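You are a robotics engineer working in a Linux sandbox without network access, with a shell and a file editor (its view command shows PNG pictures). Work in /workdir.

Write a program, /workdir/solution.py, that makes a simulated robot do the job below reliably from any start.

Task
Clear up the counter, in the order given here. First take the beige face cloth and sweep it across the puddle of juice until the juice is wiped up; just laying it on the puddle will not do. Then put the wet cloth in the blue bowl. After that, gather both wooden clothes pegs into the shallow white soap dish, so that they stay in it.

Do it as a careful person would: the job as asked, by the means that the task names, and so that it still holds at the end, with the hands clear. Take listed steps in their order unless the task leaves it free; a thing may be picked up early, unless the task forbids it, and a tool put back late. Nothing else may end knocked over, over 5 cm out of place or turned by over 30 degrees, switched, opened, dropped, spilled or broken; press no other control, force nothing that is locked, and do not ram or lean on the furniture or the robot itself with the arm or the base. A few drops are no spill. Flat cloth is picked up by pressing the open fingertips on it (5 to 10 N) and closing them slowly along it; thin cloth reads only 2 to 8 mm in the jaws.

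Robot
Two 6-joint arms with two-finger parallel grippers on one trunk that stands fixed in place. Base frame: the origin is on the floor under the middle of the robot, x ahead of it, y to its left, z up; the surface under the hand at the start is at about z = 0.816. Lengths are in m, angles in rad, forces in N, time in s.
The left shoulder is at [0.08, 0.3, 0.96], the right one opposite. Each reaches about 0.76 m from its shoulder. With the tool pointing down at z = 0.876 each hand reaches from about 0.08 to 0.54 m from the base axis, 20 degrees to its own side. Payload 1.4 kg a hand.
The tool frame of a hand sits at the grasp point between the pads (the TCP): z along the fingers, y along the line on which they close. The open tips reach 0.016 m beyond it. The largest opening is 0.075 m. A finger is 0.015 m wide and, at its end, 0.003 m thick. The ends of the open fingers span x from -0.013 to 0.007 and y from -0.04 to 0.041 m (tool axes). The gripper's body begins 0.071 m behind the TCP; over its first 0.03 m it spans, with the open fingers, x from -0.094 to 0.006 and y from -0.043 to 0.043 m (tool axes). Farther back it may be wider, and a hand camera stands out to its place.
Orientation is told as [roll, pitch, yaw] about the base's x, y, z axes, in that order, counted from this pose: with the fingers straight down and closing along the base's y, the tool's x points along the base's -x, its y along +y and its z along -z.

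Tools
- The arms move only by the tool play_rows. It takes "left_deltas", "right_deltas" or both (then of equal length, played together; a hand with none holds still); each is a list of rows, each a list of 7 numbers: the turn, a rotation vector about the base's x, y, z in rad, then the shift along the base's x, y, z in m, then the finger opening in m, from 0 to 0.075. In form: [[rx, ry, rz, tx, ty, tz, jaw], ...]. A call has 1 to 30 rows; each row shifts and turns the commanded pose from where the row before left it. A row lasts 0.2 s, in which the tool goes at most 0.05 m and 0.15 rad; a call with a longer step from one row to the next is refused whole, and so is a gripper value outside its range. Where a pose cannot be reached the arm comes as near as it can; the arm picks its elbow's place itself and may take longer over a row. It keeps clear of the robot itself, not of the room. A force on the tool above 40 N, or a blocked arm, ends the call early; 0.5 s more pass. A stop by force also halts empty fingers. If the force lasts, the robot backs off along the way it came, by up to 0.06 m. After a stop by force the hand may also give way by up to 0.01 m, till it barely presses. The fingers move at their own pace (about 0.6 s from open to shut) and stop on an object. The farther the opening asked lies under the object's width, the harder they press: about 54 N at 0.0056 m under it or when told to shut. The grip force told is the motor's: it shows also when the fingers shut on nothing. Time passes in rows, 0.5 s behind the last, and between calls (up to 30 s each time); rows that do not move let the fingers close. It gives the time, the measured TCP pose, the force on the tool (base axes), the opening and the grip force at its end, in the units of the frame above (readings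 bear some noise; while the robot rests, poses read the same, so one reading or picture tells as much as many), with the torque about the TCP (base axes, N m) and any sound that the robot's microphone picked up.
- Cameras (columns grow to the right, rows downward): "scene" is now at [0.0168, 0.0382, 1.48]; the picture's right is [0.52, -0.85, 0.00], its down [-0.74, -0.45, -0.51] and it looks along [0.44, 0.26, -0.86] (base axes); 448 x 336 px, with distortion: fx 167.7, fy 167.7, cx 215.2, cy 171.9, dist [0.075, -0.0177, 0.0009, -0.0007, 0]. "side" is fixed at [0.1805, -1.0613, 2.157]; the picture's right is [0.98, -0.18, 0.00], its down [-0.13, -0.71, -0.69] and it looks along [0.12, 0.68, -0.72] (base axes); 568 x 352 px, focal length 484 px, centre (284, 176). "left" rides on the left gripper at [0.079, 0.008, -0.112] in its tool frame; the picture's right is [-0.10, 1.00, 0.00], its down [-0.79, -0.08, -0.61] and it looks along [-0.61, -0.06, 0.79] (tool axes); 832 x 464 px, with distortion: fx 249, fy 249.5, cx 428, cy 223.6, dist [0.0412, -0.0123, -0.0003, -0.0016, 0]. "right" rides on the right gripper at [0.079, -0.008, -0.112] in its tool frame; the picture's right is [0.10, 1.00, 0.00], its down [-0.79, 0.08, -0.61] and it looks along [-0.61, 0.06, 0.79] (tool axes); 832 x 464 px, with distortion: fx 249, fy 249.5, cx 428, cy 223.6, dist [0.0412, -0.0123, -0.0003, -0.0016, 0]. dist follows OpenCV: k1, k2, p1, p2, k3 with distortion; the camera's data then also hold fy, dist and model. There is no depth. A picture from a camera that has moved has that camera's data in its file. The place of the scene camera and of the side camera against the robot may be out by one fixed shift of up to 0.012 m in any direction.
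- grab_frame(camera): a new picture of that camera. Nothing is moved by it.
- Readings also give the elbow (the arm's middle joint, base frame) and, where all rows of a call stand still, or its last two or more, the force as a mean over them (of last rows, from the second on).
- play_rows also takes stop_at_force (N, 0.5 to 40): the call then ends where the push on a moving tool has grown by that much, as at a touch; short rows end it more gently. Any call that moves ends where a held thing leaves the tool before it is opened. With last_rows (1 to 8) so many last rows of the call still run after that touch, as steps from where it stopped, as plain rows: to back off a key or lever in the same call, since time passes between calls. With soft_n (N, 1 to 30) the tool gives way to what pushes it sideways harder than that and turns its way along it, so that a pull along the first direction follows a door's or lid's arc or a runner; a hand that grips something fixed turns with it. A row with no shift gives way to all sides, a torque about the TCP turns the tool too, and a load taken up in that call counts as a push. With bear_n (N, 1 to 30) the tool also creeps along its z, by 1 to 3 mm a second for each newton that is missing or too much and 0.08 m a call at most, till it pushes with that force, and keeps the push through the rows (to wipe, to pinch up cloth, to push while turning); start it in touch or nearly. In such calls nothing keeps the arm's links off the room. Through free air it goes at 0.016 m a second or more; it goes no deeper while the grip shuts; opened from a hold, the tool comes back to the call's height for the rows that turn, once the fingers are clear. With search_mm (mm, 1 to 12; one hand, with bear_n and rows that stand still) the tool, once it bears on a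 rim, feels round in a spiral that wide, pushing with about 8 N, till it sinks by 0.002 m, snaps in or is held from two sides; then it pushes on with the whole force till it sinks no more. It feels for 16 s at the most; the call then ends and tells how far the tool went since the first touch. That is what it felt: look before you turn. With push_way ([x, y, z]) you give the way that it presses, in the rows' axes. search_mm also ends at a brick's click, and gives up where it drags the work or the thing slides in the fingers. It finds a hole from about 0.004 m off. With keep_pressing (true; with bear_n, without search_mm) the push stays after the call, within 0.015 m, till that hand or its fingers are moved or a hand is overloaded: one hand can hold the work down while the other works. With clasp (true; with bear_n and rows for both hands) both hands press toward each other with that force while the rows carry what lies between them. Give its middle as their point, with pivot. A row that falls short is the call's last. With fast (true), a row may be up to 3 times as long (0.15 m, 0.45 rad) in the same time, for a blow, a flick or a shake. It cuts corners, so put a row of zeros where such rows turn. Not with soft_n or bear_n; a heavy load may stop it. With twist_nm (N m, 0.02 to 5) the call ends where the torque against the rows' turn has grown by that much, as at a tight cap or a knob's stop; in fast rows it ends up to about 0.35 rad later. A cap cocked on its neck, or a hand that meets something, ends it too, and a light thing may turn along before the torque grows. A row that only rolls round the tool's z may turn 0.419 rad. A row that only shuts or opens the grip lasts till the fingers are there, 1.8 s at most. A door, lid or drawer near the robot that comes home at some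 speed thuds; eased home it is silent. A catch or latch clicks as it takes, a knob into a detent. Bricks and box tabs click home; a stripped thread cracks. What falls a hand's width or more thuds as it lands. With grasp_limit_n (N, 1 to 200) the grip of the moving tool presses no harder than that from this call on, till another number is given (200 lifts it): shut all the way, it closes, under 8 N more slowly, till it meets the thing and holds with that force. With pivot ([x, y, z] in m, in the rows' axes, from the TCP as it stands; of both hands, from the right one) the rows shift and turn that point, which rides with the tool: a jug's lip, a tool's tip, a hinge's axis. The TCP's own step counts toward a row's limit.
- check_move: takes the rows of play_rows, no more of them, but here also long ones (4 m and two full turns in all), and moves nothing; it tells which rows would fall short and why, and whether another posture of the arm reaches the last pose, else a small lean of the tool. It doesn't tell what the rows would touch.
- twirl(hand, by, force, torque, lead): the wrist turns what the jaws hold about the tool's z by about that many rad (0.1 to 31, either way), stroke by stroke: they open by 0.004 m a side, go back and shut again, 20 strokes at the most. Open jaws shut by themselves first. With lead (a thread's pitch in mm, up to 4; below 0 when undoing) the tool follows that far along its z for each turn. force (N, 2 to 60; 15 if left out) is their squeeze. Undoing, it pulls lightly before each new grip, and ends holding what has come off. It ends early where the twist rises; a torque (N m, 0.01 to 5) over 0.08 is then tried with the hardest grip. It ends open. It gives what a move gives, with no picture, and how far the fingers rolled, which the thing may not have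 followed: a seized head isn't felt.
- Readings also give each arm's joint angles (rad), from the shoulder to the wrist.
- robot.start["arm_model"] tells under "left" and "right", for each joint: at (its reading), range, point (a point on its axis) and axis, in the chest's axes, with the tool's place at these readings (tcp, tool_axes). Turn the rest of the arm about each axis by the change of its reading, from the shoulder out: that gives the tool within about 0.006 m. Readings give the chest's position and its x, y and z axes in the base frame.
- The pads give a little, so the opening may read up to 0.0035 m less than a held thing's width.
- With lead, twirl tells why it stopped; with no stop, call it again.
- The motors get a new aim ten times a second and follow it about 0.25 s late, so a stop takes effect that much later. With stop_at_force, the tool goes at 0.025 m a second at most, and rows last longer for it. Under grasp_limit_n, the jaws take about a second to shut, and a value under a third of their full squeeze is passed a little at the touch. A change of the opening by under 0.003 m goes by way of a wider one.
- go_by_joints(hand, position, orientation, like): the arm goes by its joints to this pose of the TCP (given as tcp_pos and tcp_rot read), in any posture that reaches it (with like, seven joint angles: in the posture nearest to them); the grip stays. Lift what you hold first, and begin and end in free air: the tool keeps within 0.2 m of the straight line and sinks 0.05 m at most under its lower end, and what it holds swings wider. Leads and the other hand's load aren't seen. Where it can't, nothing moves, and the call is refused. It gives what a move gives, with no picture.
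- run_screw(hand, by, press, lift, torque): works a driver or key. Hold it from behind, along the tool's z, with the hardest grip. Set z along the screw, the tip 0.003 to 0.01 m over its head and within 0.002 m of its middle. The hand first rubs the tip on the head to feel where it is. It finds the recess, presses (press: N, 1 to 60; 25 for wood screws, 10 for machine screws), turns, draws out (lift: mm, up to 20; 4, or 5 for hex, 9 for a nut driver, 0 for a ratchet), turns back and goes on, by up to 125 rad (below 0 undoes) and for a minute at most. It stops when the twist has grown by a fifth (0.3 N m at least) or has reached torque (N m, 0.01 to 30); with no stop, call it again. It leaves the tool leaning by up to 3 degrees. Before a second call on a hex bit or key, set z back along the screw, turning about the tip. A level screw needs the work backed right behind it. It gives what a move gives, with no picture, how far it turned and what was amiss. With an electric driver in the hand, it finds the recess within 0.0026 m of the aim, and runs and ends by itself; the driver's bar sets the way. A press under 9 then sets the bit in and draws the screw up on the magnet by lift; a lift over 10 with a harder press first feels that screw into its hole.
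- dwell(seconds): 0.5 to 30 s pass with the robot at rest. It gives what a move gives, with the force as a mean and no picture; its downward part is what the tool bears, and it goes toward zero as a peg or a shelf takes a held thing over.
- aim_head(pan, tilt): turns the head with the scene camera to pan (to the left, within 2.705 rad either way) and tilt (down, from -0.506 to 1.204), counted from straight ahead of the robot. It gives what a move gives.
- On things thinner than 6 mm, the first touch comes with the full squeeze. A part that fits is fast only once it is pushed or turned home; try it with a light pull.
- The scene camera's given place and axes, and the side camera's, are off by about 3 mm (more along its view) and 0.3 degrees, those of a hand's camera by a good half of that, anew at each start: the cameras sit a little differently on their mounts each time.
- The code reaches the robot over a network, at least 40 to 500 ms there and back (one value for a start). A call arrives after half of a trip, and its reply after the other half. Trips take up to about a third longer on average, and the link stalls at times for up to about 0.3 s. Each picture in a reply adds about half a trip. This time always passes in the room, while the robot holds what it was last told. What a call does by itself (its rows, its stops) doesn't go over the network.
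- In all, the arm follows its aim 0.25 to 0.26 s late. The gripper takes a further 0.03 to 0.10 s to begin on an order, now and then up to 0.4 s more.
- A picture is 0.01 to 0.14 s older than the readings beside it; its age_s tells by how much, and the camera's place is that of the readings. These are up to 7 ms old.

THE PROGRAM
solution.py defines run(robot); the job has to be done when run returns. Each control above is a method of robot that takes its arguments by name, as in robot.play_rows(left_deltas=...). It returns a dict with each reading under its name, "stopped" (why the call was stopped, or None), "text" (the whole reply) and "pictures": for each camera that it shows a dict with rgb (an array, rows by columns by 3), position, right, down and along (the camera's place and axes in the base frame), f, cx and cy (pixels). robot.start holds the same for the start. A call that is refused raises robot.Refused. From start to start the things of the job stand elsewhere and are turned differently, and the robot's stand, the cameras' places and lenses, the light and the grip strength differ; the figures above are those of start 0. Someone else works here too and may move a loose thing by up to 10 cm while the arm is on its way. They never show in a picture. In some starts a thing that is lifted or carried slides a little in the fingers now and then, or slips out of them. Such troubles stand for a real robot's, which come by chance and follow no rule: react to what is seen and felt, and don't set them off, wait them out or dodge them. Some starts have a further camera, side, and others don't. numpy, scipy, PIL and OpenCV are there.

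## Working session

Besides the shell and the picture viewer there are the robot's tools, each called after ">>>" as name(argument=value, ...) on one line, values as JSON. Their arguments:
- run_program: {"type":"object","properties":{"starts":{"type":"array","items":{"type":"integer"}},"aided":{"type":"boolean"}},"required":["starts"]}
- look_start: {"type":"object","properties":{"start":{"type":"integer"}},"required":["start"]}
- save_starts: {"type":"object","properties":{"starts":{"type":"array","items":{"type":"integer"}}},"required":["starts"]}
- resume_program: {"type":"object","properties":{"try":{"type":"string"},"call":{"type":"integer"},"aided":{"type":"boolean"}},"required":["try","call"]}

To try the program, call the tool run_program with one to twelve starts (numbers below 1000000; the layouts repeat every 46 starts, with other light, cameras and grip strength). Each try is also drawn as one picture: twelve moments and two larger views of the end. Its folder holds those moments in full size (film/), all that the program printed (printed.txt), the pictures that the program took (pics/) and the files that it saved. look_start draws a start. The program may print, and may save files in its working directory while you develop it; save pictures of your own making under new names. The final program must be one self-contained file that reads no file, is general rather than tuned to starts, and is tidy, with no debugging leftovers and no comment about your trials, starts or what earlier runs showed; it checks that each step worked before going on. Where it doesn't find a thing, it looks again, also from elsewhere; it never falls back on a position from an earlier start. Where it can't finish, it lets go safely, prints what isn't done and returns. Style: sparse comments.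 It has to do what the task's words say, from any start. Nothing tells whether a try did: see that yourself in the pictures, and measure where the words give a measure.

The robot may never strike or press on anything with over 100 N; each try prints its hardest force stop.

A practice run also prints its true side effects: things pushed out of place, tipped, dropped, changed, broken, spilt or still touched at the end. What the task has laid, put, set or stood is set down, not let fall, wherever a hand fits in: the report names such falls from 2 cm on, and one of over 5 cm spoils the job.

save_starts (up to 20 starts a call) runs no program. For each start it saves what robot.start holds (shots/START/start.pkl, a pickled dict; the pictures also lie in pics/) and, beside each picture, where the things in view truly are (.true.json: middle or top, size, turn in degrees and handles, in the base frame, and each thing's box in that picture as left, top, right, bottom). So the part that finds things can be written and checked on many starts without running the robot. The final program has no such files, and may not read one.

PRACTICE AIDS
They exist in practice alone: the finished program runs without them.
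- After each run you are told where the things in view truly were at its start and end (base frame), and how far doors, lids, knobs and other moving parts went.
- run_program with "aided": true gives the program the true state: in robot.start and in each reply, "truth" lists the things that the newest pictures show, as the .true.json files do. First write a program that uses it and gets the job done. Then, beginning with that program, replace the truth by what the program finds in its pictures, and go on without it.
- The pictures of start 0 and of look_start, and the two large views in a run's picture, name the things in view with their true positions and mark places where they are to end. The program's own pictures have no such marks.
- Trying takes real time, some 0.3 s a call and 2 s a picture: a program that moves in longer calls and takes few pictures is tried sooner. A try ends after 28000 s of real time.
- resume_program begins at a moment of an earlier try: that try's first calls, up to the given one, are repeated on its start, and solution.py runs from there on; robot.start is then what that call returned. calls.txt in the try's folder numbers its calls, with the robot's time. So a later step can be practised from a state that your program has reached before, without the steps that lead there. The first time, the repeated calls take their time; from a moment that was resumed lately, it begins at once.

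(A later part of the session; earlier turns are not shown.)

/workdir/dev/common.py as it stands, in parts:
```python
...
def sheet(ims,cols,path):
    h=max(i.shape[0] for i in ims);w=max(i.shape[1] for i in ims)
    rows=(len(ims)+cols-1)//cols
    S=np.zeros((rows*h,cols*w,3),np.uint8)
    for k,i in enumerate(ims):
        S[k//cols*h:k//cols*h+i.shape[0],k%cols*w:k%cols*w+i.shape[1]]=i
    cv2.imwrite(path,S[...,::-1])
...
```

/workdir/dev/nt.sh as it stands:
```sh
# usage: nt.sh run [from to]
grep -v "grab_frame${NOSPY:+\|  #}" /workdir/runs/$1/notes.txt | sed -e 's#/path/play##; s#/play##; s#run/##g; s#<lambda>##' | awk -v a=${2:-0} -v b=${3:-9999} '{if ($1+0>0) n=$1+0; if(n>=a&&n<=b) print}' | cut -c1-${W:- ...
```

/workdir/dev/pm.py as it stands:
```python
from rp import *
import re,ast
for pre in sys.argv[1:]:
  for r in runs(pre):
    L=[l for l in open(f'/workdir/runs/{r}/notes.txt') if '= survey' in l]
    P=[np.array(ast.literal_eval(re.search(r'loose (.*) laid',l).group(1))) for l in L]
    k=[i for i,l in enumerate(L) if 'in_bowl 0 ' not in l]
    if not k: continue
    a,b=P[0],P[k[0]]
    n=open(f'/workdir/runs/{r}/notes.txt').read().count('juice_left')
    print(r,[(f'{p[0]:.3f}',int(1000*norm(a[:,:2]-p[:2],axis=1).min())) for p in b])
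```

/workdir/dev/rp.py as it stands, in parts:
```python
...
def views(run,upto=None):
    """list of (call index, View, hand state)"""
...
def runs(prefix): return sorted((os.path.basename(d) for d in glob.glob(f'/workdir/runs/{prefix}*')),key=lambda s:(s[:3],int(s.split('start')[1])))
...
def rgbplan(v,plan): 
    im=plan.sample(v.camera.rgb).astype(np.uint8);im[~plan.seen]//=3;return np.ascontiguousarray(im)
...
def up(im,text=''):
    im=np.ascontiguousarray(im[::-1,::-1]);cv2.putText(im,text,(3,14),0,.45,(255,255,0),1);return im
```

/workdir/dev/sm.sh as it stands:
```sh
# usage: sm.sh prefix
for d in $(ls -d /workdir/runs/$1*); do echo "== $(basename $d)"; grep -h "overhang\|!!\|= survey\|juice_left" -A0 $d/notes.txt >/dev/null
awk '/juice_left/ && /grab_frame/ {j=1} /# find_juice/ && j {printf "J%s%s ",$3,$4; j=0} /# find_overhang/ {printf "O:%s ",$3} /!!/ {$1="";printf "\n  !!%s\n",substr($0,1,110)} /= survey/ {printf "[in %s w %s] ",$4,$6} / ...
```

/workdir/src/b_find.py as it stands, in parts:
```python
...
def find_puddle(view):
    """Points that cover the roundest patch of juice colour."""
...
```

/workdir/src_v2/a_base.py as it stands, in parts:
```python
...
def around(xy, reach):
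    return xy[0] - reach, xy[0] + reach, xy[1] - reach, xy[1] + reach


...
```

>>> run_program(starts=[64,65,66,67,114,69,72,73,124,81,86,91])

```text
start 64: the program ran to its end; ended at 201 s after 91 calls; force stops 0; side effects: none; picture: runs/017_start64/film.png
truly, at the start (base frame, m): face cloth middle [0.765, 0.328, 0.82]; small plastic bowl middle [0.485, -0.069, 0.852], turned -33.0 degrees; clothes peg middle [0.412, 0.354, 0.821], turned 100.0 degrees; soap dish middle [0.538, 0.377, 0.828], turned 117.0 degrees; clothes peg middle [0.407, 0.19, 0.821], turned -145.0 degrees; top towel drawer middle [0.593, 0.244, 0.657], slid to 0.0 (shut 0.0, open 0.4); nail brush middle [0.73, 0.13, 0.833], turned -5.0 degrees; sponge middle [0.73, 0.02, 0.832]; left cupboard door middle [0.409, -0.241, 0.443], turned to 0.0 degrees (shut 0.0, open 95.0)
truly, at the end (base frame, m): face cloth middle [0.468, -0.075, 0.853]; small plastic bowl middle [0.485, -0.069, 0.852], turned -33.0 degrees; clothes peg middle [0.55, 0.389, 0.83], turned 123.0 degrees; soap dish middle [0.537, 0.376, 0.828], turned 118.0 degrees; clothes peg middle [0.526, 0.374, 0.83], turned 124.0 degrees; nail brush middle [0.73, 0.13, 0.833], turned -5.0 degrees; left cupboard door middle [0.409, -0.241, 0.443], turned to 0.0 degrees (shut 0.0, open 95.0)
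truly, parts that move: top towel drawer slides from 0 (shut) to 400 (open) mm: 0 at the start, 0 to 0 on the way, 0 at the end; left cupboard door turns from 0 (shut) to 95 (open) degrees: 0 at the start, 0 to 0 on the way, 0 at the end; shower gel bottle flip lid turns from 0 (shut) to 150 (open) degrees: -0 at the start, -0 to -0 on the way, -0 at the end; conditioner bottle flip lid turns from 0 (shut) to 150 (open) degrees: -0 at the start, -0 to -0 on the way, -0 at the end; cream cleaner flip lid turns from 0 (shut) to 150 (open) degrees: -0 at the start, -0 to -0 on the way, -0 at the end; second towel drawer slides from 0 (shut) to 400 (open) mm: 0 at the start, 0 to 0 on the way, 0 at the end; spray bottle trigger turns from 0 (shut) to 20 (open) degrees: -0 at the start, -0 to -0 on the way, -0 at the end
[call 40] Setback: a peg is not where it was

start 65: the program ran to its end; ended at 215 s after 84 calls; force stops 0; side effects: none; picture: runs/017_start65/film.png
truly, at the start (base frame, m): face cloth middle [0.765, 0.328, 0.82]; small plastic bowl middle [0.532, 0.007, 0.852], turned 112.0 degrees; clothes peg middle [0.395, 0.268, 0.821], turned -114.0 degrees; soap dish middle [0.52, 0.388, 0.828], turned 160.0 degrees; clothes peg middle [0.464, 0.225, 0.821], turned -122.0 degrees; top towel drawer middle [0.593, 0.244, 0.657], slid to 0.0 (shut 0.0, open 0.4); nail brush middle [0.73, 0.13, 0.833], turned -5.0 degrees; sponge middle [0.73, 0.02, 0.832]; left cupboard door middle [0.409, -0.241, 0.443], turned to 0.0 degrees (shut 0.0, open 95.0)
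truly, at the end (base frame, m): face cloth middle [0.533, 0.014, 0.848]; small plastic bowl middle [0.532, 0.007, 0.852], turned 112.0 degrees; clothes peg middle [0.517, 0.409, 0.83], turned 174.0 degrees; soap dish middle [0.519, 0.391, 0.828], turned 159.0 degrees; clothes peg middle [0.518, 0.379, 0.83], turned 179.0 degrees; nail brush middle [0.73, 0.13, 0.833], turned -5.0 degrees; left cupboard door middle [0.409, -0.241, 0.443], turned to 0.0 degrees (shut 0.0, open 95.0)
truly, parts that move: top towel drawer slides from 0 (shut) to 400 (open) mm: 0 at the start, 0 to 0 on the way, 0 at the end; left cupboard door turns from 0 (shut) to 95 (open) degrees: 0 at the start, 0 to 0 on the way, 0 at the end; shower gel bottle flip lid turns from 0 (shut) to 150 (open) degrees: -0 at the start, -0 to -0 on the way, -0 at the end; conditioner bottle flip lid turns from 0 (shut) to 150 (open) degrees: -0 at the start, -0 to -0 on the way, -0 at the end; cream cleaner flip lid turns from 0 (shut) to 150 (open) degrees: -0 at the start, -0 to -0 on the way, -0 at the end; second towel drawer slides from 0 (shut) to 400 (open) mm: 0 at the start, 0 to 0 on the way, 0 at the end

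start 66: the program ran to its end; ended at 174 s after 78 calls; force stops 0; side effects: none; picture: runs/017_start66/film.png
truly, at the start (base frame, m): face cloth middle [0.765, 0.328, 0.82]; small plastic bowl middle [0.549, 0.014, 0.852], turned -99.0 degrees; clothes peg middle [0.421, 0.325, 0.821], turned 36.0 degrees; soap dish middle [0.428, 0.443, 0.828], turned 107.0 degrees; clothes peg middle [0.413, 0.145, 0.821], turned 21.0 degrees; top towel drawer middle [0.593, 0.244, 0.657], slid to 0.0 (shut 0.0, open 0.4); nail brush middle [0.73, 0.13, 0.833], turned -5.0 degrees; sponge middle [0.73, 0.02, 0.832]; left cupboard door middle [0.409, -0.241, 0.443], turned to 0.0 degrees (shut 0.0, open 95.0)
truly, at the end (base frame, m): face cloth middle [0.561, 0.022, 0.85]; small plastic bowl middle [0.549, 0.014, 0.852], turned -99.0 degrees; clothes peg middle [0.452, 0.443, 0.83], turned 104.0 degrees; soap dish middle [0.428, 0.443, 0.828], turned 107.0 degrees; clothes peg middle [0.417, 0.432, 0.83], turned 95.0 degrees; nail brush middle [0.73, 0.13, 0.833], turned -5.0 degrees; left cupboard door middle [0.409, -0.241, 0.443], turned to 0.0 degrees (shut 0.0, open 95.0)
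truly, parts that move: top towel drawer slides from 0 (shut) to 400 (open) mm: 0 at the start, 0 to 0 on the way, 0 at the end; left cupboard door turns from 0 (shut) to 95 (open) degrees: 0 at the start, 0 to 0 on the way, 0 at the end; shower gel bottle flip lid turns from 0 (shut) to 150 (open) degrees: -0 at the start, -0 to -0 on the way, -0 at the end; conditioner bottle flip lid turns from 0 (shut) to 150 (open) degrees: -0 at the start, -0 to -0 on the way, -0 at the end; cream cleaner flip lid turns from 0 (shut) to 150 (open) degrees: -0 at the start, -0 to -0 on the way, -0 at the end; second towel drawer slides from 0 (shut) to 400 (open) mm: 0 at the start, 0 to 0 on the way, 0 at the end; spray bottle trigger turns from 0 (shut) to 20 (open) degrees: -0 at the start, -0 to -0 on the way, -0 at the end

start 67: the program ran to its end; ended at 230 s after 88 calls; force stops 0; side effects: none; picture: runs/017_start67/film.png
truly, at the start (base frame, m): face cloth middle [0.765, 0.328, 0.82]; small plastic bowl middle [0.52, 0.005, 0.852], turned 146.0 degrees; clothes peg middle [0.475, 0.19, 0.821], turned 78.0 degrees; soap dish middle [0.467, 0.423, 0.828], turned 73.0 degrees; clothes peg middle [0.395, 0.268, 0.821], turned 103.0 degrees; top towel drawer middle [0.593, 0.244, 0.657], slid to 0.0 (shut 0.0, open 0.4); nail brush middle [0.73, 0.13, 0.833], turned -5.0 degrees; sponge middle [0.73, 0.02, 0.832]; left cupboard door middle [0.409, -0.241, 0.443], turned to 0.0 degrees (shut 0.0, open 95.0)
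truly, at the end (base frame, m): face cloth middle [0.518, 0.009, 0.848]; small plastic bowl middle [0.52, 0.005, 0.852], turned 146.0 degrees; clothes peg middle [0.467, 0.441, 0.83], turned -144.0 degrees; soap dish middle [0.465, 0.425, 0.828], turned 73.0 degrees; clothes peg middle [0.47, 0.414, 0.83], turned -144.0 degrees; nail brush middle [0.73, 0.13, 0.833], turned -5.0 degrees; left cupboard door middle [0.409, -0.241, 0.443], turned to 0.0 degrees (shut 0.0, open 95.0)
truly, parts that move: top towel drawer slides from 0 (shut) to 400 (open) mm: 0 at the start, 0 to 0 on the way, 0 at the end; left cupboard door turns from 0 (shut) to 95 (open) degrees: 0 at the start, 0 to 0 on the way, 0 at the end; shower gel bottle flip lid turns from 0 (shut) to 150 (open) degrees: -0 at the start, -0 to -0 on the way, -0 at the end; conditioner bottle flip lid turns from 0 (shut) to 150 (open) degrees: -0 at the start, -0 to -0 on the way, -0 at the end; cream cleaner flip lid turns from 0 (shut) to 150 (open) degrees: -0 at the start, -0 to -0 on the way, -0 at the end; second towel drawer slides from 0 (shut) to 400 (open) mm: 0 at the start, 0 to 0 on the way, 0 at the end

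start 114: the program ran to its end; ended at 210 s after 98 calls; force stops 0; side effects: none; picture: runs/017_start114/film.png
truly, at the start (base frame, m): face cloth middle [0.715, 0.328, 0.82]; small plastic bowl middle [0.465, -0.069, 0.852], turned -98.0 degrees; clothes peg middle [0.402, 0.248, 0.821], turned -18.0 degrees; soap dish middle [0.508, 0.412, 0.828], turned 98.0 degrees; clothes peg middle [0.383, 0.081, 0.821], turned 119.0 degrees; top towel drawer middle [0.543, 0.244, 0.657], slid to 0.0 (shut 0.0, open 0.4); nail brush middle [0.68, 0.13, 0.833], turned -5.0 degrees; sponge middle [0.68, 0.02, 0.832]; left cupboard door middle [0.359, -0.241, 0.443], turned to 0.0 degrees (shut 0.0, open 95.0)
truly, at the end (base frame, m): face cloth middle [0.458, -0.077, 0.848]; small plastic bowl middle [0.465, -0.069, 0.852], turned -98.0 degrees; clothes peg middle [0.532, 0.419, 0.83], turned -87.0 degrees; soap dish middle [0.511, 0.414, 0.828], turned 98.0 degrees; clothes peg middle [0.497, 0.419, 0.83], turned -95.0 degrees; nail brush middle [0.68, 0.13, 0.833], turned -5.0 degrees; sponge middle [0.68, 0.02, 0.832]; left cupboard door middle [0.359, -0.241, 0.443], turned to 0.0 degrees (shut 0.0, open 95.0)
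truly, parts that move: top towel drawer slides from 0 (shut) to 400 (open) mm: 0 at the start, 0 to 0 on the way, 0 at the end; left cupboard door turns from 0 (shut) to 95 (open) degrees: 0 at the start, 0 to 0 on the way, 0 at the end; shower gel bottle flip lid turns from 0 (shut) to 150 (open) degrees: -0 at the start, -0 to -0 on the way, -0 at the end; conditioner bottle flip lid turns from 0 (shut) to 150 (open) degrees: -0 at the start, -0 to -0 on the way, -0 at the end; cream cleaner flip lid turns from 0 (shut) to 150 (open) degrees: -0 at the start, -0 to -0 on the way, -0 at the end; second towel drawer slides from 0 (shut) to 400 (open) mm: 0 at the start, 0 to 0 on the way, 0 at the end; spray bottle trigger turns from 0 (shut) to 20 (open) degrees: -0 at the start, -0 to -0 on the way, -0 at the end
[call 68] Setback: the fingers shut without the peg

start 69: the program ran to its end; ended at 216 s after 93 calls; force stops 0; side effects: none; picture: runs/017_start69/film.png
truly, at the start (base frame, m): face cloth middle [0.765, 0.328, 0.82]; small plastic bowl middle [0.517, -0.077, 0.852], turned 39.0 degrees; clothes peg middle [0.441, 0.269, 0.821], turned 37.0 degrees; soap dish middle [0.482, 0.423, 0.828], turned 11.0 degrees; clothes peg middle [0.428, 0.192, 0.821], turned 10.0 degrees; top towel drawer middle [0.593, 0.244, 0.657], slid to 0.0 (shut 0.0, open 0.4); nail brush middle [0.73, 0.13, 0.833], turned -5.0 degrees; sponge middle [0.73, 0.02, 0.832]; left cupboard door middle [0.409, -0.241, 0.443], turned to 0.0 degrees (shut 0.0, open 95.0)
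truly, at the end (base frame, m): face cloth middle [0.523, -0.068, 0.85]; small plastic bowl middle [0.517, -0.077, 0.852], turned 39.0 degrees; clothes peg middle [0.474, 0.446, 0.829], turned 17.0 degrees; soap dish middle [0.483, 0.421, 0.828], turned 11.0 degrees; clothes peg middle [0.482, 0.414, 0.83], turned 17.0 degrees; nail brush middle [0.73, 0.13, 0.833], turned -5.0 degrees; left cupboard door middle [0.409, -0.241, 0.443], turned to 0.0 degrees (shut 0.0, open 95.0)
truly, parts that move: top towel drawer slides from 0 (shut) to 400 (open) mm: 0 at the start, 0 to 0 on the way, 0 at the end; left cupboard door turns from 0 (shut) to 95 (open) degrees: 0 at the start, 0 to 0 on the way, 0 at the end; shower gel bottle flip lid turns from 0 (shut) to 150 (open) degrees: -0 at the start, -0 to -0 on the way, -0 at the end; conditioner bottle flip lid turns from 0 (shut) to 150 (open) degrees: -0 at the start, -0 to -0 on the way, -0 at the end; cream cleaner flip lid turns from 0 (shut) to 150 (open) degrees: -0 at the start, -0 to -0 on the way, -0 at the end; second towel drawer slides from 0 (shut) to 400 (open) mm: 0 at the start, 0 to 0 on the way, 0 at the end; spray bottle trigger turns from 0 (shut) to 20 (open) degrees: -0 at the start, -0 to -0 on the way, -0 at the end
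[call 45] Setback: a peg is not where it was

start 72: the program ran to its end; ended at 178 s after 80 calls; force stops 0; side effects: none; picture: runs/017_start72/film.png
truly, at the start (base frame, m): face cloth middle [0.765, 0.328, 0.82]; small plastic bowl middle [0.515, -0.022, 0.852], turned 31.0 degrees; clothes peg middle [0.468, 0.297, 0.821], turned -75.0 degrees; soap dish middle [0.449, 0.439, 0.828], turned -174.0 degrees; clothes peg middle [0.47, 0.173, 0.821], turned 109.0 degrees; top towel drawer middle [0.593, 0.244, 0.657], slid to 0.0 (shut 0.0, open 0.4); nail brush middle [0.73, 0.13, 0.833], turned -5.0 degrees; sponge middle [0.73, 0.02, 0.832]; left cupboard door middle [0.409, -0.241, 0.443], turned to 0.0 degrees (shut 0.0, open 95.0)
truly, at the end (base frame, m): face cloth middle [0.508, -0.02, 0.849]; small plastic bowl middle [0.515, -0.022, 0.852], turned 31.0 degrees; clothes peg middle [0.452, 0.434, 0.83], turned 20.0 degrees; soap dish middle [0.449, 0.441, 0.828], turned -173.0 degrees; clothes peg middle [0.442, 0.464, 0.829], turned -173.0 degrees; nail brush middle [0.73, 0.13, 0.833], turned -5.0 degrees; left cupboard door middle [0.409, -0.241, 0.443], turned to 0.0 degrees (shut 0.0, open 95.0)
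truly, parts that move: top towel drawer slides from 0 (shut) to 400 (open) mm: 0 at the start, 0 to 0 on the way, 0 at the end; left cupboard door turns from 0 (shut) to 95 (open) degrees: 0 at the start, 0 to 0 on the way, 0 at the end; shower gel bottle flip lid turns from 0 (shut) to 150 (open) degrees: -0 at the start, -0 to -0 on the way, -0 at the end; conditioner bottle flip lid turns from 0 (shut) to 150 (open) degrees: -0 at the start, -0 to -0 on the way, -0 at the end; cream cleaner flip lid turns from 0 (shut) to 150 (open) degrees: -0 at the start, -0 to -0 on the way, -0 at the end; second towel drawer slides from 0 (shut) to 400 (open) mm: 0 at the start, 0 to 0 on the way, 0 at the end

start 73: the program ran to its end; ended at 219 s after 93 calls; force stops 0; side effects: none; picture: runs/017_start73/film.png
truly, at the start (base frame, m): face cloth middle [0.765, 0.328, 0.82]; small plastic bowl middle [0.508, 0.039, 0.852], turned 76.0 degrees; clothes peg middle [0.471, 0.26, 0.821], turned 102.0 degrees; soap dish middle [0.505, 0.395, 0.828], turned -86.0 degrees; clothes peg middle [0.405, 0.219, 0.821], turned 153.0 degrees; top towel drawer middle [0.593, 0.244, 0.657], slid to 0.0 (shut 0.0, open 0.4); nail brush middle [0.73, 0.13, 0.833], turned -5.0 degrees; sponge middle [0.73, 0.02, 0.832]; left cupboard door middle [0.409, -0.241, 0.443], turned to 0.0 degrees (shut 0.0, open 95.0)
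truly, at the end (base frame, m): face cloth middle [0.501, 0.028, 0.848]; small plastic bowl middle [0.508, 0.039, 0.852], turned 76.0 degrees; clothes peg middle [0.497, 0.4, 0.83], turned 78.0 degrees; soap dish middle [0.503, 0.395, 0.828], turned -86.0 degrees; clothes peg middle [0.522, 0.394, 0.83], turned -102.0 degrees; nail brush middle [0.73, 0.13, 0.833], turned -5.0 degrees; left cupboard door middle [0.409, -0.241, 0.443], turned to 0.0 degrees (shut 0.0, open 95.0)
truly, parts that move: top towel drawer slides from 0 (shut) to 400 (open) mm: 0 at the start, 0 to 0 on the way, 0 at the end; left cupboard door turns from 0 (shut) to 95 (open) degrees: 0 at the start, 0 to 0 on the way, 0 at the end; shower gel bottle flip lid turns from 0 (shut) to 150 (open) degrees: -0 at the start, -0 to -0 on the way, -0 at the end; conditioner bottle flip lid turns from 0 (shut) to 150 (open) degrees: -0 at the start, -0 to -0 on the way, -0 at the end; cream cleaner flip lid turns from 0 (shut) to 150 (open) degrees: -0 at the start, -0 to -0 on the way, -0 at the end; second towel drawer slides from 0 (shut) to 400 (open) mm: 0 at the start, 0 to 0 on the way, 0 at the end; spray bottle trigger turns from 0 (shut) to 20 (open) degrees: -0 at the start, -0 to -0 on the way, -0 at the end

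start 124: the program ran to its end; ended at 185 s after 80 calls; force stops 0; side effects: none; picture: runs/017_start124/film.png
truly, at the start (base frame, m): face cloth middle [0.765, 0.278, 0.82]; small plastic bowl middle [0.532, -0.075, 0.852], turned 35.0 degrees; clothes peg middle [0.46, 0.244, 0.821], turned 27.0 degrees; soap dish middle [0.449, 0.373, 0.828], turned -143.0 degrees; clothes peg middle [0.453, 0.145, 0.821], turned -100.0 degrees; top towel drawer middle [0.593, 0.194, 0.657], slid to 0.0 (shut 0.0, open 0.4); nail brush middle [0.73, 0.08, 0.833], turned -5.0 degrees; sponge middle [0.73, -0.03, 0.832]; left cupboard door middle [0.409, -0.291, 0.443], turned to 0.0 degrees (shut 0.0, open 95.0)
truly, at the end (base frame, m): face cloth middle [0.539, -0.058, 0.852]; small plastic bowl middle [0.532, -0.075, 0.852], turned 35.0 degrees; clothes peg middle [0.439, 0.393, 0.83], turned 23.0 degrees; soap dish middle [0.448, 0.374, 0.828], turned -144.0 degrees; clothes peg middle [0.447, 0.365, 0.83], turned 23.0 degrees; sponge middle [0.73, -0.03, 0.832]; nail brush middle [0.73, 0.08, 0.833], turned -5.0 degrees; left cupboard door middle [0.409, -0.291, 0.443], turned to 0.0 degrees (shut 0.0, open 95.0)
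truly, parts that move: top towel drawer slides from 0 (shut) to 400 (open) mm: 0 at the start, 0 to 0 on the way, 0 at the end; left cupboard door turns from 0 (shut) to 95 (open) degrees: 0 at the start, 0 to 0 on the way, 0 at the end; shower gel bottle flip lid turns from 0 (shut) to 150 (open) degrees: -0 at the start, -0 to -0 on the way, -0 at the end; second towel drawer slides from 0 (shut) to 400 (open) mm: 0 at the start, 0 to 0 on the way, 0 at the end; conditioner bottle flip lid turns from 0 (shut) to 150 (open) degrees: -0 at the start, -0 to -0 on the way, -0 at the end; cream cleaner flip lid turns from 0 (shut) to 150 (open) degrees: -0 at the start, -0 to -0 on the way, -0 at the end; spray bottle trigger turns from 0 (shut) to 20 (open) degrees: -0 at the start, -0 to -0 on the way, -0 at the end

start 81: the program ran to its end; ended at 210 s after 85 calls; force stops 0; side effects: none; picture: runs/017_start81/film.png
truly, at the start (base frame, m): face cloth middle [0.765, 0.328, 0.82]; small plastic bowl middle [0.483, 0.013, 0.852], turned -108.0 degrees; clothes peg middle [0.462, 0.195, 0.821], turned 69.0 degrees; soap dish middle [0.548, 0.46, 0.828], turned 43.0 degrees; clothes peg middle [0.419, 0.287, 0.821], turned -107.0 degrees; top towel drawer middle [0.593, 0.244, 0.657], slid to 0.0 (shut 0.0, open 0.4); nail brush middle [0.73, 0.13, 0.833], turned -5.0 degrees; sponge middle [0.73, 0.02, 0.832]; left cupboard door middle [0.409, -0.241, 0.443], turned to 0.0 degrees (shut 0.0, open 95.0)
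truly, at the end (base frame, m): face cloth middle [0.472, 0.007, 0.85]; small plastic bowl middle [0.483, 0.013, 0.852], turned -108.0 degrees; clothes peg middle [0.554, 0.451, 0.83], turned -150.0 degrees; soap dish middle [0.545, 0.46, 0.828], turned 43.0 degrees; clothes peg middle [0.537, 0.475, 0.83], turned -150.0 degrees; nail brush middle [0.73, 0.13, 0.833], turned -5.0 degrees; left cupboard door middle [0.409, -0.241, 0.443], turned to 0.0 degrees (shut 0.0, open 95.0)
truly, parts that move: top towel drawer slides from 0 (shut) to 400 (open) mm: 0 at the start, 0 to 0 on the way, 0 at the end; left cupboard door turns from 0 (shut) to 95 (open) degrees: 0 at the start, 0 to 0 on the way, 0 at the end; shower gel bottle flip lid turns from 0 (shut) to 150 (open) degrees: -0 at the start, -0 to -0 on the way, -0 at the end; conditioner bottle flip lid turns from 0 (shut) to 150 (open) degrees: -0 at the start, -0 to -0 on the way, -0 at the end; cream cleaner flip lid turns from 0 (shut) to 150 (open) degrees: -0 at the start, -0 to -0 on the way, -0 at the end; second towel drawer slides from 0 (shut) to 400 (open) mm: 0 at the start, 0 to 0 on the way, 0 at the end; spray bottle trigger turns from 0 (shut) to 20 (open) degrees: -0 at the start, -0 to -0 on the way, -0 at the end

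start 86: the program ran to its end; ended at 230 s after 88 calls; force stops 0; side effects: none; picture: runs/017_start86/film.png
truly, at the start (base frame, m): face cloth middle [0.765, 0.328, 0.82]; small plastic bowl middle [0.487, -0.019, 0.852], turned 66.0 degrees; clothes peg middle [0.449, 0.262, 0.821], turned 156.0 degrees; soap dish middle [0.503, 0.45, 0.828], turned 40.0 degrees; clothes peg middle [0.439, 0.197, 0.821], turned -3.0 degrees; top towel drawer middle [0.593, 0.244, 0.657], slid to 0.0 (shut 0.0, open 0.4); nail brush middle [0.73, 0.13, 0.833], turned -5.0 degrees; sponge middle [0.73, 0.02, 0.832]; left cupboard door middle [0.409, -0.241, 0.443], turned to 0.0 degrees (shut 0.0, open 95.0)
truly, at the end (base frame, m): face cloth middle [0.484, -0.017, 0.847]; small plastic bowl middle [0.487, -0.019, 0.852], turned 66.0 degrees; clothes peg middle [0.511, 0.441, 0.83], turned -156.0 degrees; soap dish middle [0.503, 0.45, 0.828], turned 40.0 degrees; clothes peg middle [0.493, 0.464, 0.83], turned 25.0 degrees; nail brush middle [0.73, 0.13, 0.833], turned -5.0 degrees; left cupboard door middle [0.409, -0.241, 0.443], turned to 0.0 degrees (shut 0.0, open 95.0)
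truly, parts that move: top towel drawer slides from 0 (shut) to 400 (open) mm: 0 at the start, 0 to 0 on the way, 0 at the end; left cupboard door turns from 0 (shut) to 95 (open) degrees: 0 at the start, 0 to 0 on the way, 0 at the end; shower gel bottle flip lid turns from 0 (shut) to 150 (open) degrees: -0 at the start, -0 to -0 on the way, -0 at the end; conditioner bottle flip lid turns from 0 (shut) to 150 (open) degrees: -0 at the start, -0 to -0 on the way, -0 at the end; cream cleaner flip lid turns from 0 (shut) to 150 (open) degrees: -0 at the start, -0 to -0 on the way, -0 at the end; second towel drawer slides from 0 (shut) to 400 (open) mm: 0 at the start, 0 to 0 on the way, 0 at the end; spray bottle trigger turns from 0 (shut) to 20 (open) degrees: -0 at the start, -0 to -0 on the way, -0 at the end

start 91: the program ran to its end; ended at 200 s after 82 calls; force stops 0; side effects: none; picture: runs/017_start91/film.png
truly, at the start (base frame, m): face cloth middle [0.765, 0.378, 0.82]; small plastic bowl middle [0.523, 0.072, 0.852], turned 146.0 degrees; clothes peg middle [0.438, 0.312, 0.821], turned 164.0 degrees; soap dish middle [0.434, 0.46, 0.828], turned 152.0 degrees; clothes peg middle [0.403, 0.241, 0.821], turned 140.0 degrees; top towel drawer middle [0.593, 0.294, 0.657], slid to 0.0 (shut 0.0, open 0.4); nail brush middle [0.73, 0.18, 0.833], turned -5.0 degrees; sponge middle [0.73, 0.07, 0.832]
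truly, at the end (base frame, m): face cloth middle [0.521, 0.073, 0.847]; small plastic bowl middle [0.523, 0.072, 0.852], turned 146.0 degrees; clothes peg middle [0.427, 0.445, 0.83], turned 165.0 degrees; soap dish middle [0.432, 0.459, 0.828], turned 151.0 degrees; clothes peg middle [0.443, 0.473, 0.83], turned 160.0 degrees; nail brush middle [0.73, 0.18, 0.833], turned -5.0 degrees; sponge middle [0.73, 0.07, 0.832]
truly, parts that move: top towel drawer slides from 0 (shut) to 400 (open) mm: 0 at the start, 0 to 0 on the way, 0 at the end; shower gel bottle flip lid turns from 0 (shut) to 150 (open) degrees: -0 at the start, -0 to -0 on the way, -0 at the end; cream cleaner flip lid turns from 0 (shut) to 150 (open) degrees: -0 at the start, -0 to -0 on the way, -0 at the end; conditioner bottle flip lid turns from 0 (shut) to 150 (open) degrees: -0 at the start, -0 to -0 on the way, -0 at the end; second towel drawer slides from 0 (shut) to 400 (open) mm: 0 at the start, 0 to 0 on the way, 0 at the end
```

```bash
cd /workdir; sh dev/sm.sh 017; cd dev; cat t13.py; python3 t13.py 017; python3 pm.py 017; W=170 sh nt.sh 017_start114 58 82
```

```text
== 017_start114
[in 0 w False] P0.0066/8.2 J(0,0.97) O:None [in 1.0 w True] [in 1.0 w True] 
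  !! Setback: the fingers shut without the peg
[in 1.0 w True] [in 1.0 w True] 
== 017_start124
[in 0 w False] P0.0039/52.6 J(0,1.0) O:None [in 1.0 w True] [in 1.0 w True] [in 1.0 w True] 
== 017_start64
[in 0 w False] P0.0037/38.7 J(0,0.96) O:None [in 1.0 w True] 
  !! Setback: a peg is not where it was
[in 1.0 w True] [in 1.0 w True] [in 1.0 w True] 
== 017_start65
[in 0 w False] P0.0037/52.9 J(162,0.94) J(0,0.89) O:None [in 1.0 w True] [in 1.0 w True] [in 1.0 w True] 
== 017_start66
[in 0 w False] P0.008/13.1 J(0,1.0) O:None [in 1.0 w True] [in 1.0 w True] [in 1.0 w True] 
== 017_start67
[in 0 w False] P0.008/12.4 J(21,0.91) J(0,0.77) J(0,1.0) O:None [in 1.0 w True] [in 1.0 w True] [in 1.0 w True] 
== 017_start69
[in 0 w False] P0.0042/54.6 J(12,1.0) J(0,1.0) O:None [in 1.0 w True] 
  !! Setback: a peg is not where it was
[in 1.0 w True] [in 1.0 w True] [in 1.0 w True] 
== 017_start72
[in 0 w False] P0.0071/15.9 J(0,1.0) O:None [in 1.0 w True] [in 1.0 w True] [in 1.0 w True] 
== 017_start73
[in 0 w False] P0.0038/59.9 J(0,0.81) J(278,1.0) J(0,0.97) O:None [in 1.0 w True] [in 1.0 w True] [in 1.0 w True] 
== 017_start81
[in 0 w False] P0.0035/58.2 J(131,1.0) J(0,1.0) O:None [in 1.0 w True] [in 1.0 w True] [in 1.0 w True] 
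== 017_start86
[in 0 w False] P0.0037/50.7 J(257,1.0) J(0,0.94) O:None [in 1.0 w True] [in 1.0 w True] [in 1.0 w True] 
== 017_start91
[in 0 w False] P0.0043/51.9 J(29,0.91) J(0,0.99) O:None [in 1.0 w True] [in 1.0 w True] [in 1.0 w True] 
from rp import *
ims=[]
for r in runs(sys.argv[1]):
    L=open(f'/workdir/runs/{r}/notes.txt').read().split('\n')
    idx=[int(l.split()[0]) for l in L if 'grab_frame' in l and 'juice_left' in l]
    vs=views(r);pud=find_puddle(vs[2]);m=pud.mean(0)
    for v in [vs[2]]+[v for v in vs if v.call in idx]+[vs[-1]]:
        plan=v.plan(0,around(m,.1),.001);im=rgbplan(v,plan).astype(float);im=np.clip((im-im.mean(2,keepdims=True))*2+im*1.2,0,255).astype(np.uint8)
        edge=cKDTree(pud).query(plan.xy)[0]<.003;im[edge&~morph(edge,cv2.MORPH_ERODE,3)]=(0,255,0)
        ims.append(up(im,r[4:]+' '+str(v.call)))
sheet(ims,8,'a.png');print(len(ims))
45
017_start64 [('0.415', 2), ('0.409', 1)]
017_start65 [('0.440', 30), ('0.395', 2)]
017_start66 [('0.415', 2), ('0.424', 2)]
017_start67 [('0.396', 2), ('0.478', 1)]
017_start69 [('0.449', 2), ('0.436', 2)]
017_start72 [('0.476', 3), ('0.480', 2)]
017_start73 [('0.462', 15), ('0.408', 3)]
017_start81 [('0.461', 2), ('0.418', 2)]
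017_start86 [('0.452', 1), ('0.446', 1)]
017_start91 [('0.437', 1), ('0.403', 0)]
017_start114 [('0.387', 2), ('0.410', 9)]
017_start124 [('0.451', 3), ('0.466', 16)]
59 143.0 look_from/travel/follow [0.3846, 0.2017, 1.0794] [  2. -21.  -2.] F [-7.5, 2.9, -6.4] jaw 0.0 42.2 
   # find_dish [0.512, 0.416, 1.745, 0.788]
   # find_bowl [0.472, -0.06, 0.064, 0.541]
   # find_pegs [[0.505, 0.428, 1.494]]
   # find_juice (0, 0.71)
   # find_juice (0, 1.0)
   = survey in_bowl 1.0 wiped True dish [0.512, 0.416, 1.745, 0.788] bowl [0.472, -0.06, 0.064, 0.541] loose [[0.41, 0.262, 3.049]] laid [[0.498, 0.421, 1.494]]
61 151.3 pick_peg/travel/follow [0.4058, 0.2613, 0.8797] [ 1.  3. -7.] F [3.0, -0.2, 1.4] jaw 0.0401 0.1 
   # find_pegs [[0.41, 0.259, 3.051]]
63 152.8 pick_peg/move/follow [0.4043, 0.261, 0.8526] [ 1.  3. -8.] F [-1.5, 0.0, 1.9] jaw 0.0401 0.1 
64 153.5 pick_peg/settle/shift [0.4047, 0.2599, 0.8456] [ 1.  3. -8.] F [-1.9, 0.0, 0.8] jaw 0.0401 0.0 
65 154.3 pick_peg/settle/shift [0.4066, 0.2599, 0.8464] [ 1.  3. -8.] F [-3.8, 0.8, -0.7] jaw 0.0401 0.1 
66 155.6 pick_peg/press/shift [0.4098, 0.2592, 0.8328] [ 1.  3. -8.] F [-1.2, 0.4, 4.2] jaw 0.0401 0.1 
67 156.4 pick_peg/press/shift [0.4098, 0.2594, 0.8326] [ 1.  3. -8.] F [0.6, -0.2, 7.0] jaw 0.0401 0.0 
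68 158.0 move_peg/pick_peg/set_jaw [0.4113, 0.2597, 0.8324] [ 1.  3. -8.] F [-1.2, 0.4, 7.1] jaw 0.0 38.6 
   !! Setback: the fingers shut without the peg
69 158.9 work/let_go/set_jaw [0.4121, 0.2603, 0.8325] [ 2.  2. -8.] F [0.4, 0.4, 7.3] jaw 0.0149 0.0 
70 161.6 let_go/move/follow [0.4067, 0.2602, 0.9499] [ 1.  5. -8.] F [-0.7, 0.3, -2.1] jaw 0.015 0.0 
71 163.3 look_from/travel/follow [0.3177, 0.2209, 1.0401] [  1. -11.  -2.] F [5.6, 0.4, 4.1] jaw 0.015 0.1 
72 164.3 survey/look_from/set_jaw [0.3164, 0.2212, 1.04] [  1. -11.  -3.] F [1.0, 0.2, 0.0] jaw 0.0001 43.2 
   # find_dish [0.51, 0.416, 1.676, 0.724]
   # find_bowl [0.462, -0.052, 0.071, 0.476]
   # find_pegs [[0.505, 0.428, 1.5], [0.48, 0.251, 3.047]]
74 169.3 look_from/travel/follow [0.3831, 0.2004, 1.0796] [  2. -20.  -2.] F [-6.1, 3.2, -7.2] jaw 0.0001 43.6 
   # find_dish [0.512, 0.416, 1.745, 0.794]
   # find_bowl [0.474, -0.062, 0.064, 0.524]
   # find_pegs [[0.505, 0.427, 1.506], [0.48, 0.25, 3.041]]
   # find_juice (0, 0.72)
   # find_juice (0, 1.0)
   = survey in_bowl 1.0 wiped True dish [0.512, 0.416, 1.745, 0.794] bowl [0.474, -0.062, 0.064, 0.524] loose [[0.48, 0.251, 3.047]] laid [[0.498, 0.421, 1.506]]
76 176.3 pick_peg/travel/follow [0.4741, 0.2497, 0.8851] [ 1.  3. -8.] F [-6.7, 0.0, 0.1] jaw 0.0399 0.0 
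   # find_pegs [[0.479, 0.248, 3.045]]
78 177.8 pick_peg/move/follow [0.4741, 0.2487, 0.8547] [ 1.  3. -8.] F [0.3, -0.3, 1.6] jaw 0.0399 0.2 
79 178.6 pick_peg/settle/shift [0.4756, 0.2486, 0.8468] [ 1.  3. -8.] F [0.5, 0.8, 1.4] jaw 0.0399 0.0 
80 179.9 pick_peg/press/shift [0.4759, 0.2491, 0.8328] [ 1.  3. -8.] F [-1.0, 0.1, 4.7] jaw 0.0399 0.0 
81 181.5 move_peg/pick_peg/set_jaw [0.4764, 0.2496, 0.833] [ 1.  3. -8.] F [3.3, -0.6, 5.3] jaw 0.0112 56.5 
82 183.3 move_peg/pick_peg/shift [0.4713, 0.249, 0.8599] [ 1.  5. -8.] F [-1.2, 0.9, -2.4] jaw 0.0112 55.5 
```

View /workdir/dev/a.png

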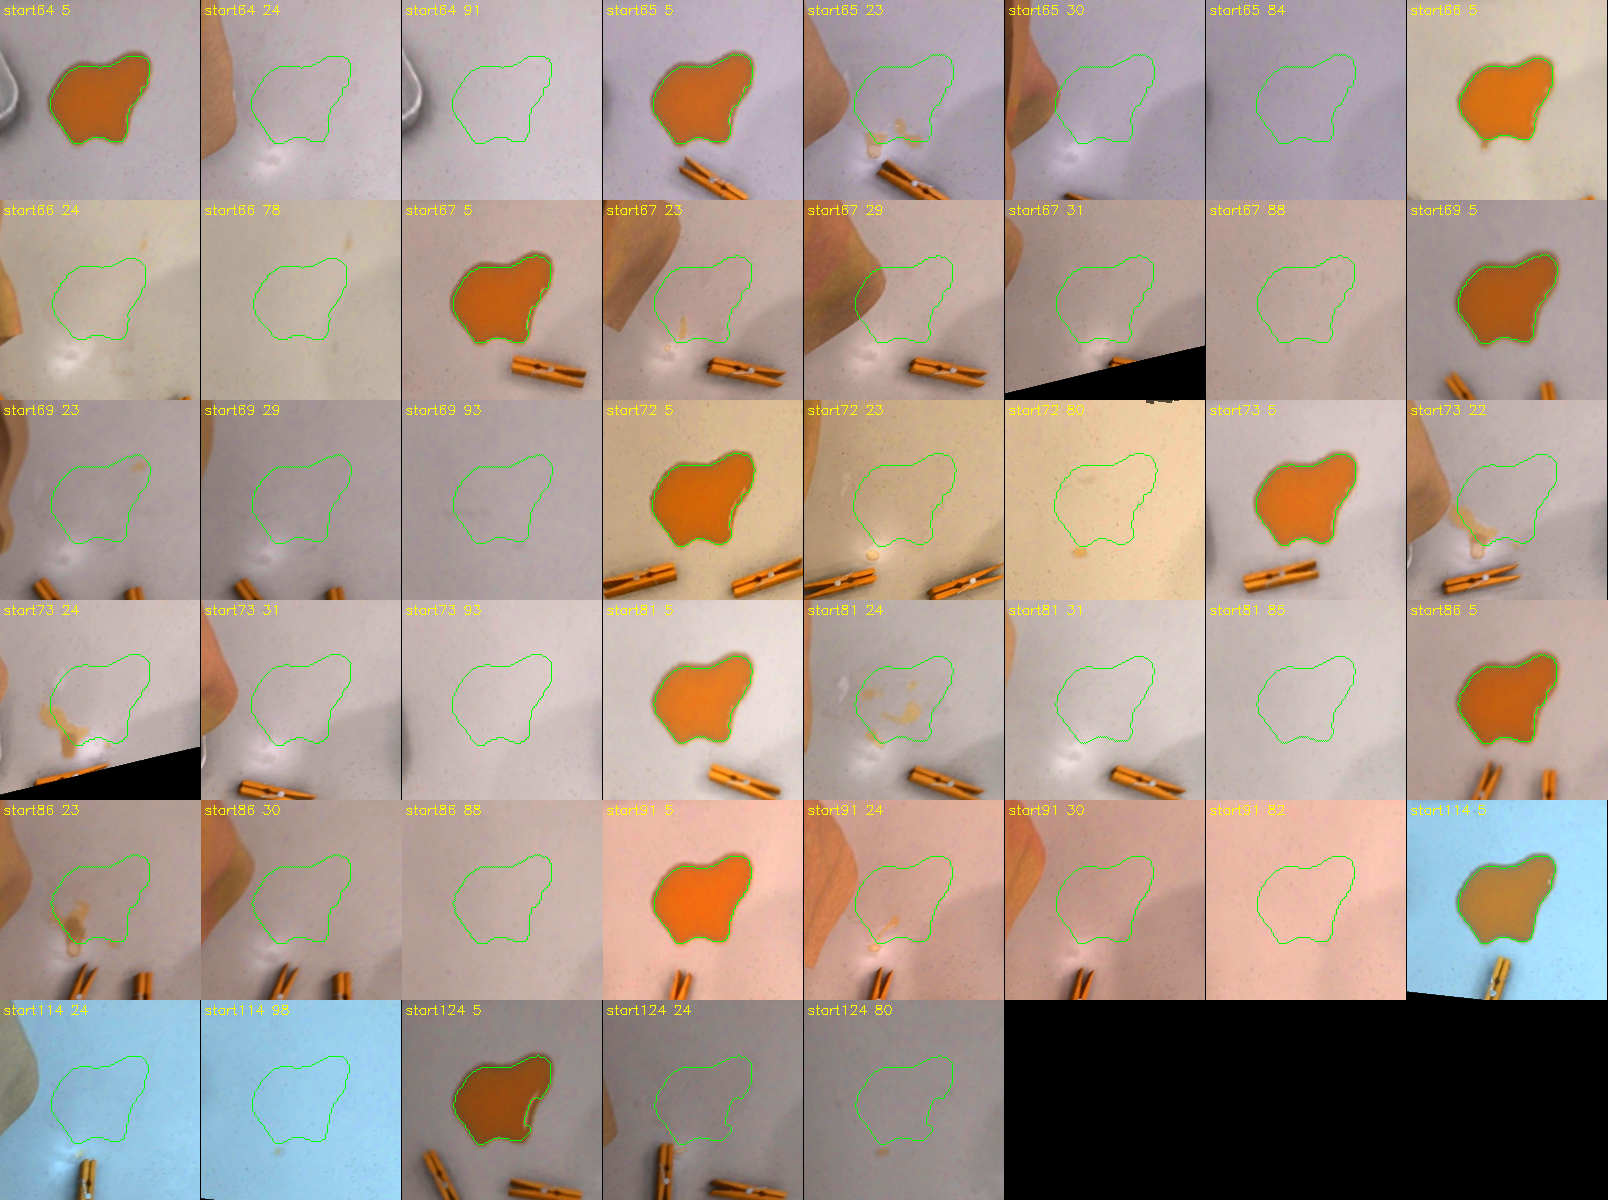

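```bash
cd /workdir/dev; cat > j3.py <<'E'
from rp import *
ims=[]
for r in sum([runs(a) for a in sys.argv[2:]],[]):
    L=open(f'/workdir/runs/{r}/notes.txt').read().split('\n')
    who={int(l.split()[0]):l for l in L if 'grab_frame' in l};vs=views(r,52);pud=find_puddle(vs[2])
    a=[v for v in vs[1:] if 'juice_left' in who[v.call]][-1];b=[v for v in vs[1:] if v.call>a.call and 'survey' in who[v.call]][1]
    for v in (a,b):
        plan=v.plan(0,around(pud.mean(0),.1),.001)
        gap=cKDTree(pud).query(plan.xy)[0];w=np.percentile(plan.warm[plan.seen&(gap<.1)],40)
        d=plan.warm-w;im=np.dstack([np.clip(d*1500+60,0,255)]*3).astype(np.uint8);im[d>.05]=(255,255,0);im[d>.07]=(255,128,0);im[d>.09]=(255,0,0);im[~plan.seen]=0
        ims+=[up(rgbplan(v,plan),f'{r[9:]} {v.call}'),up(im)]
sheet(ims,int(sys.argv[1]),'a.png')
E
python3 j3.py 8 017
```

```text
(no output)
```

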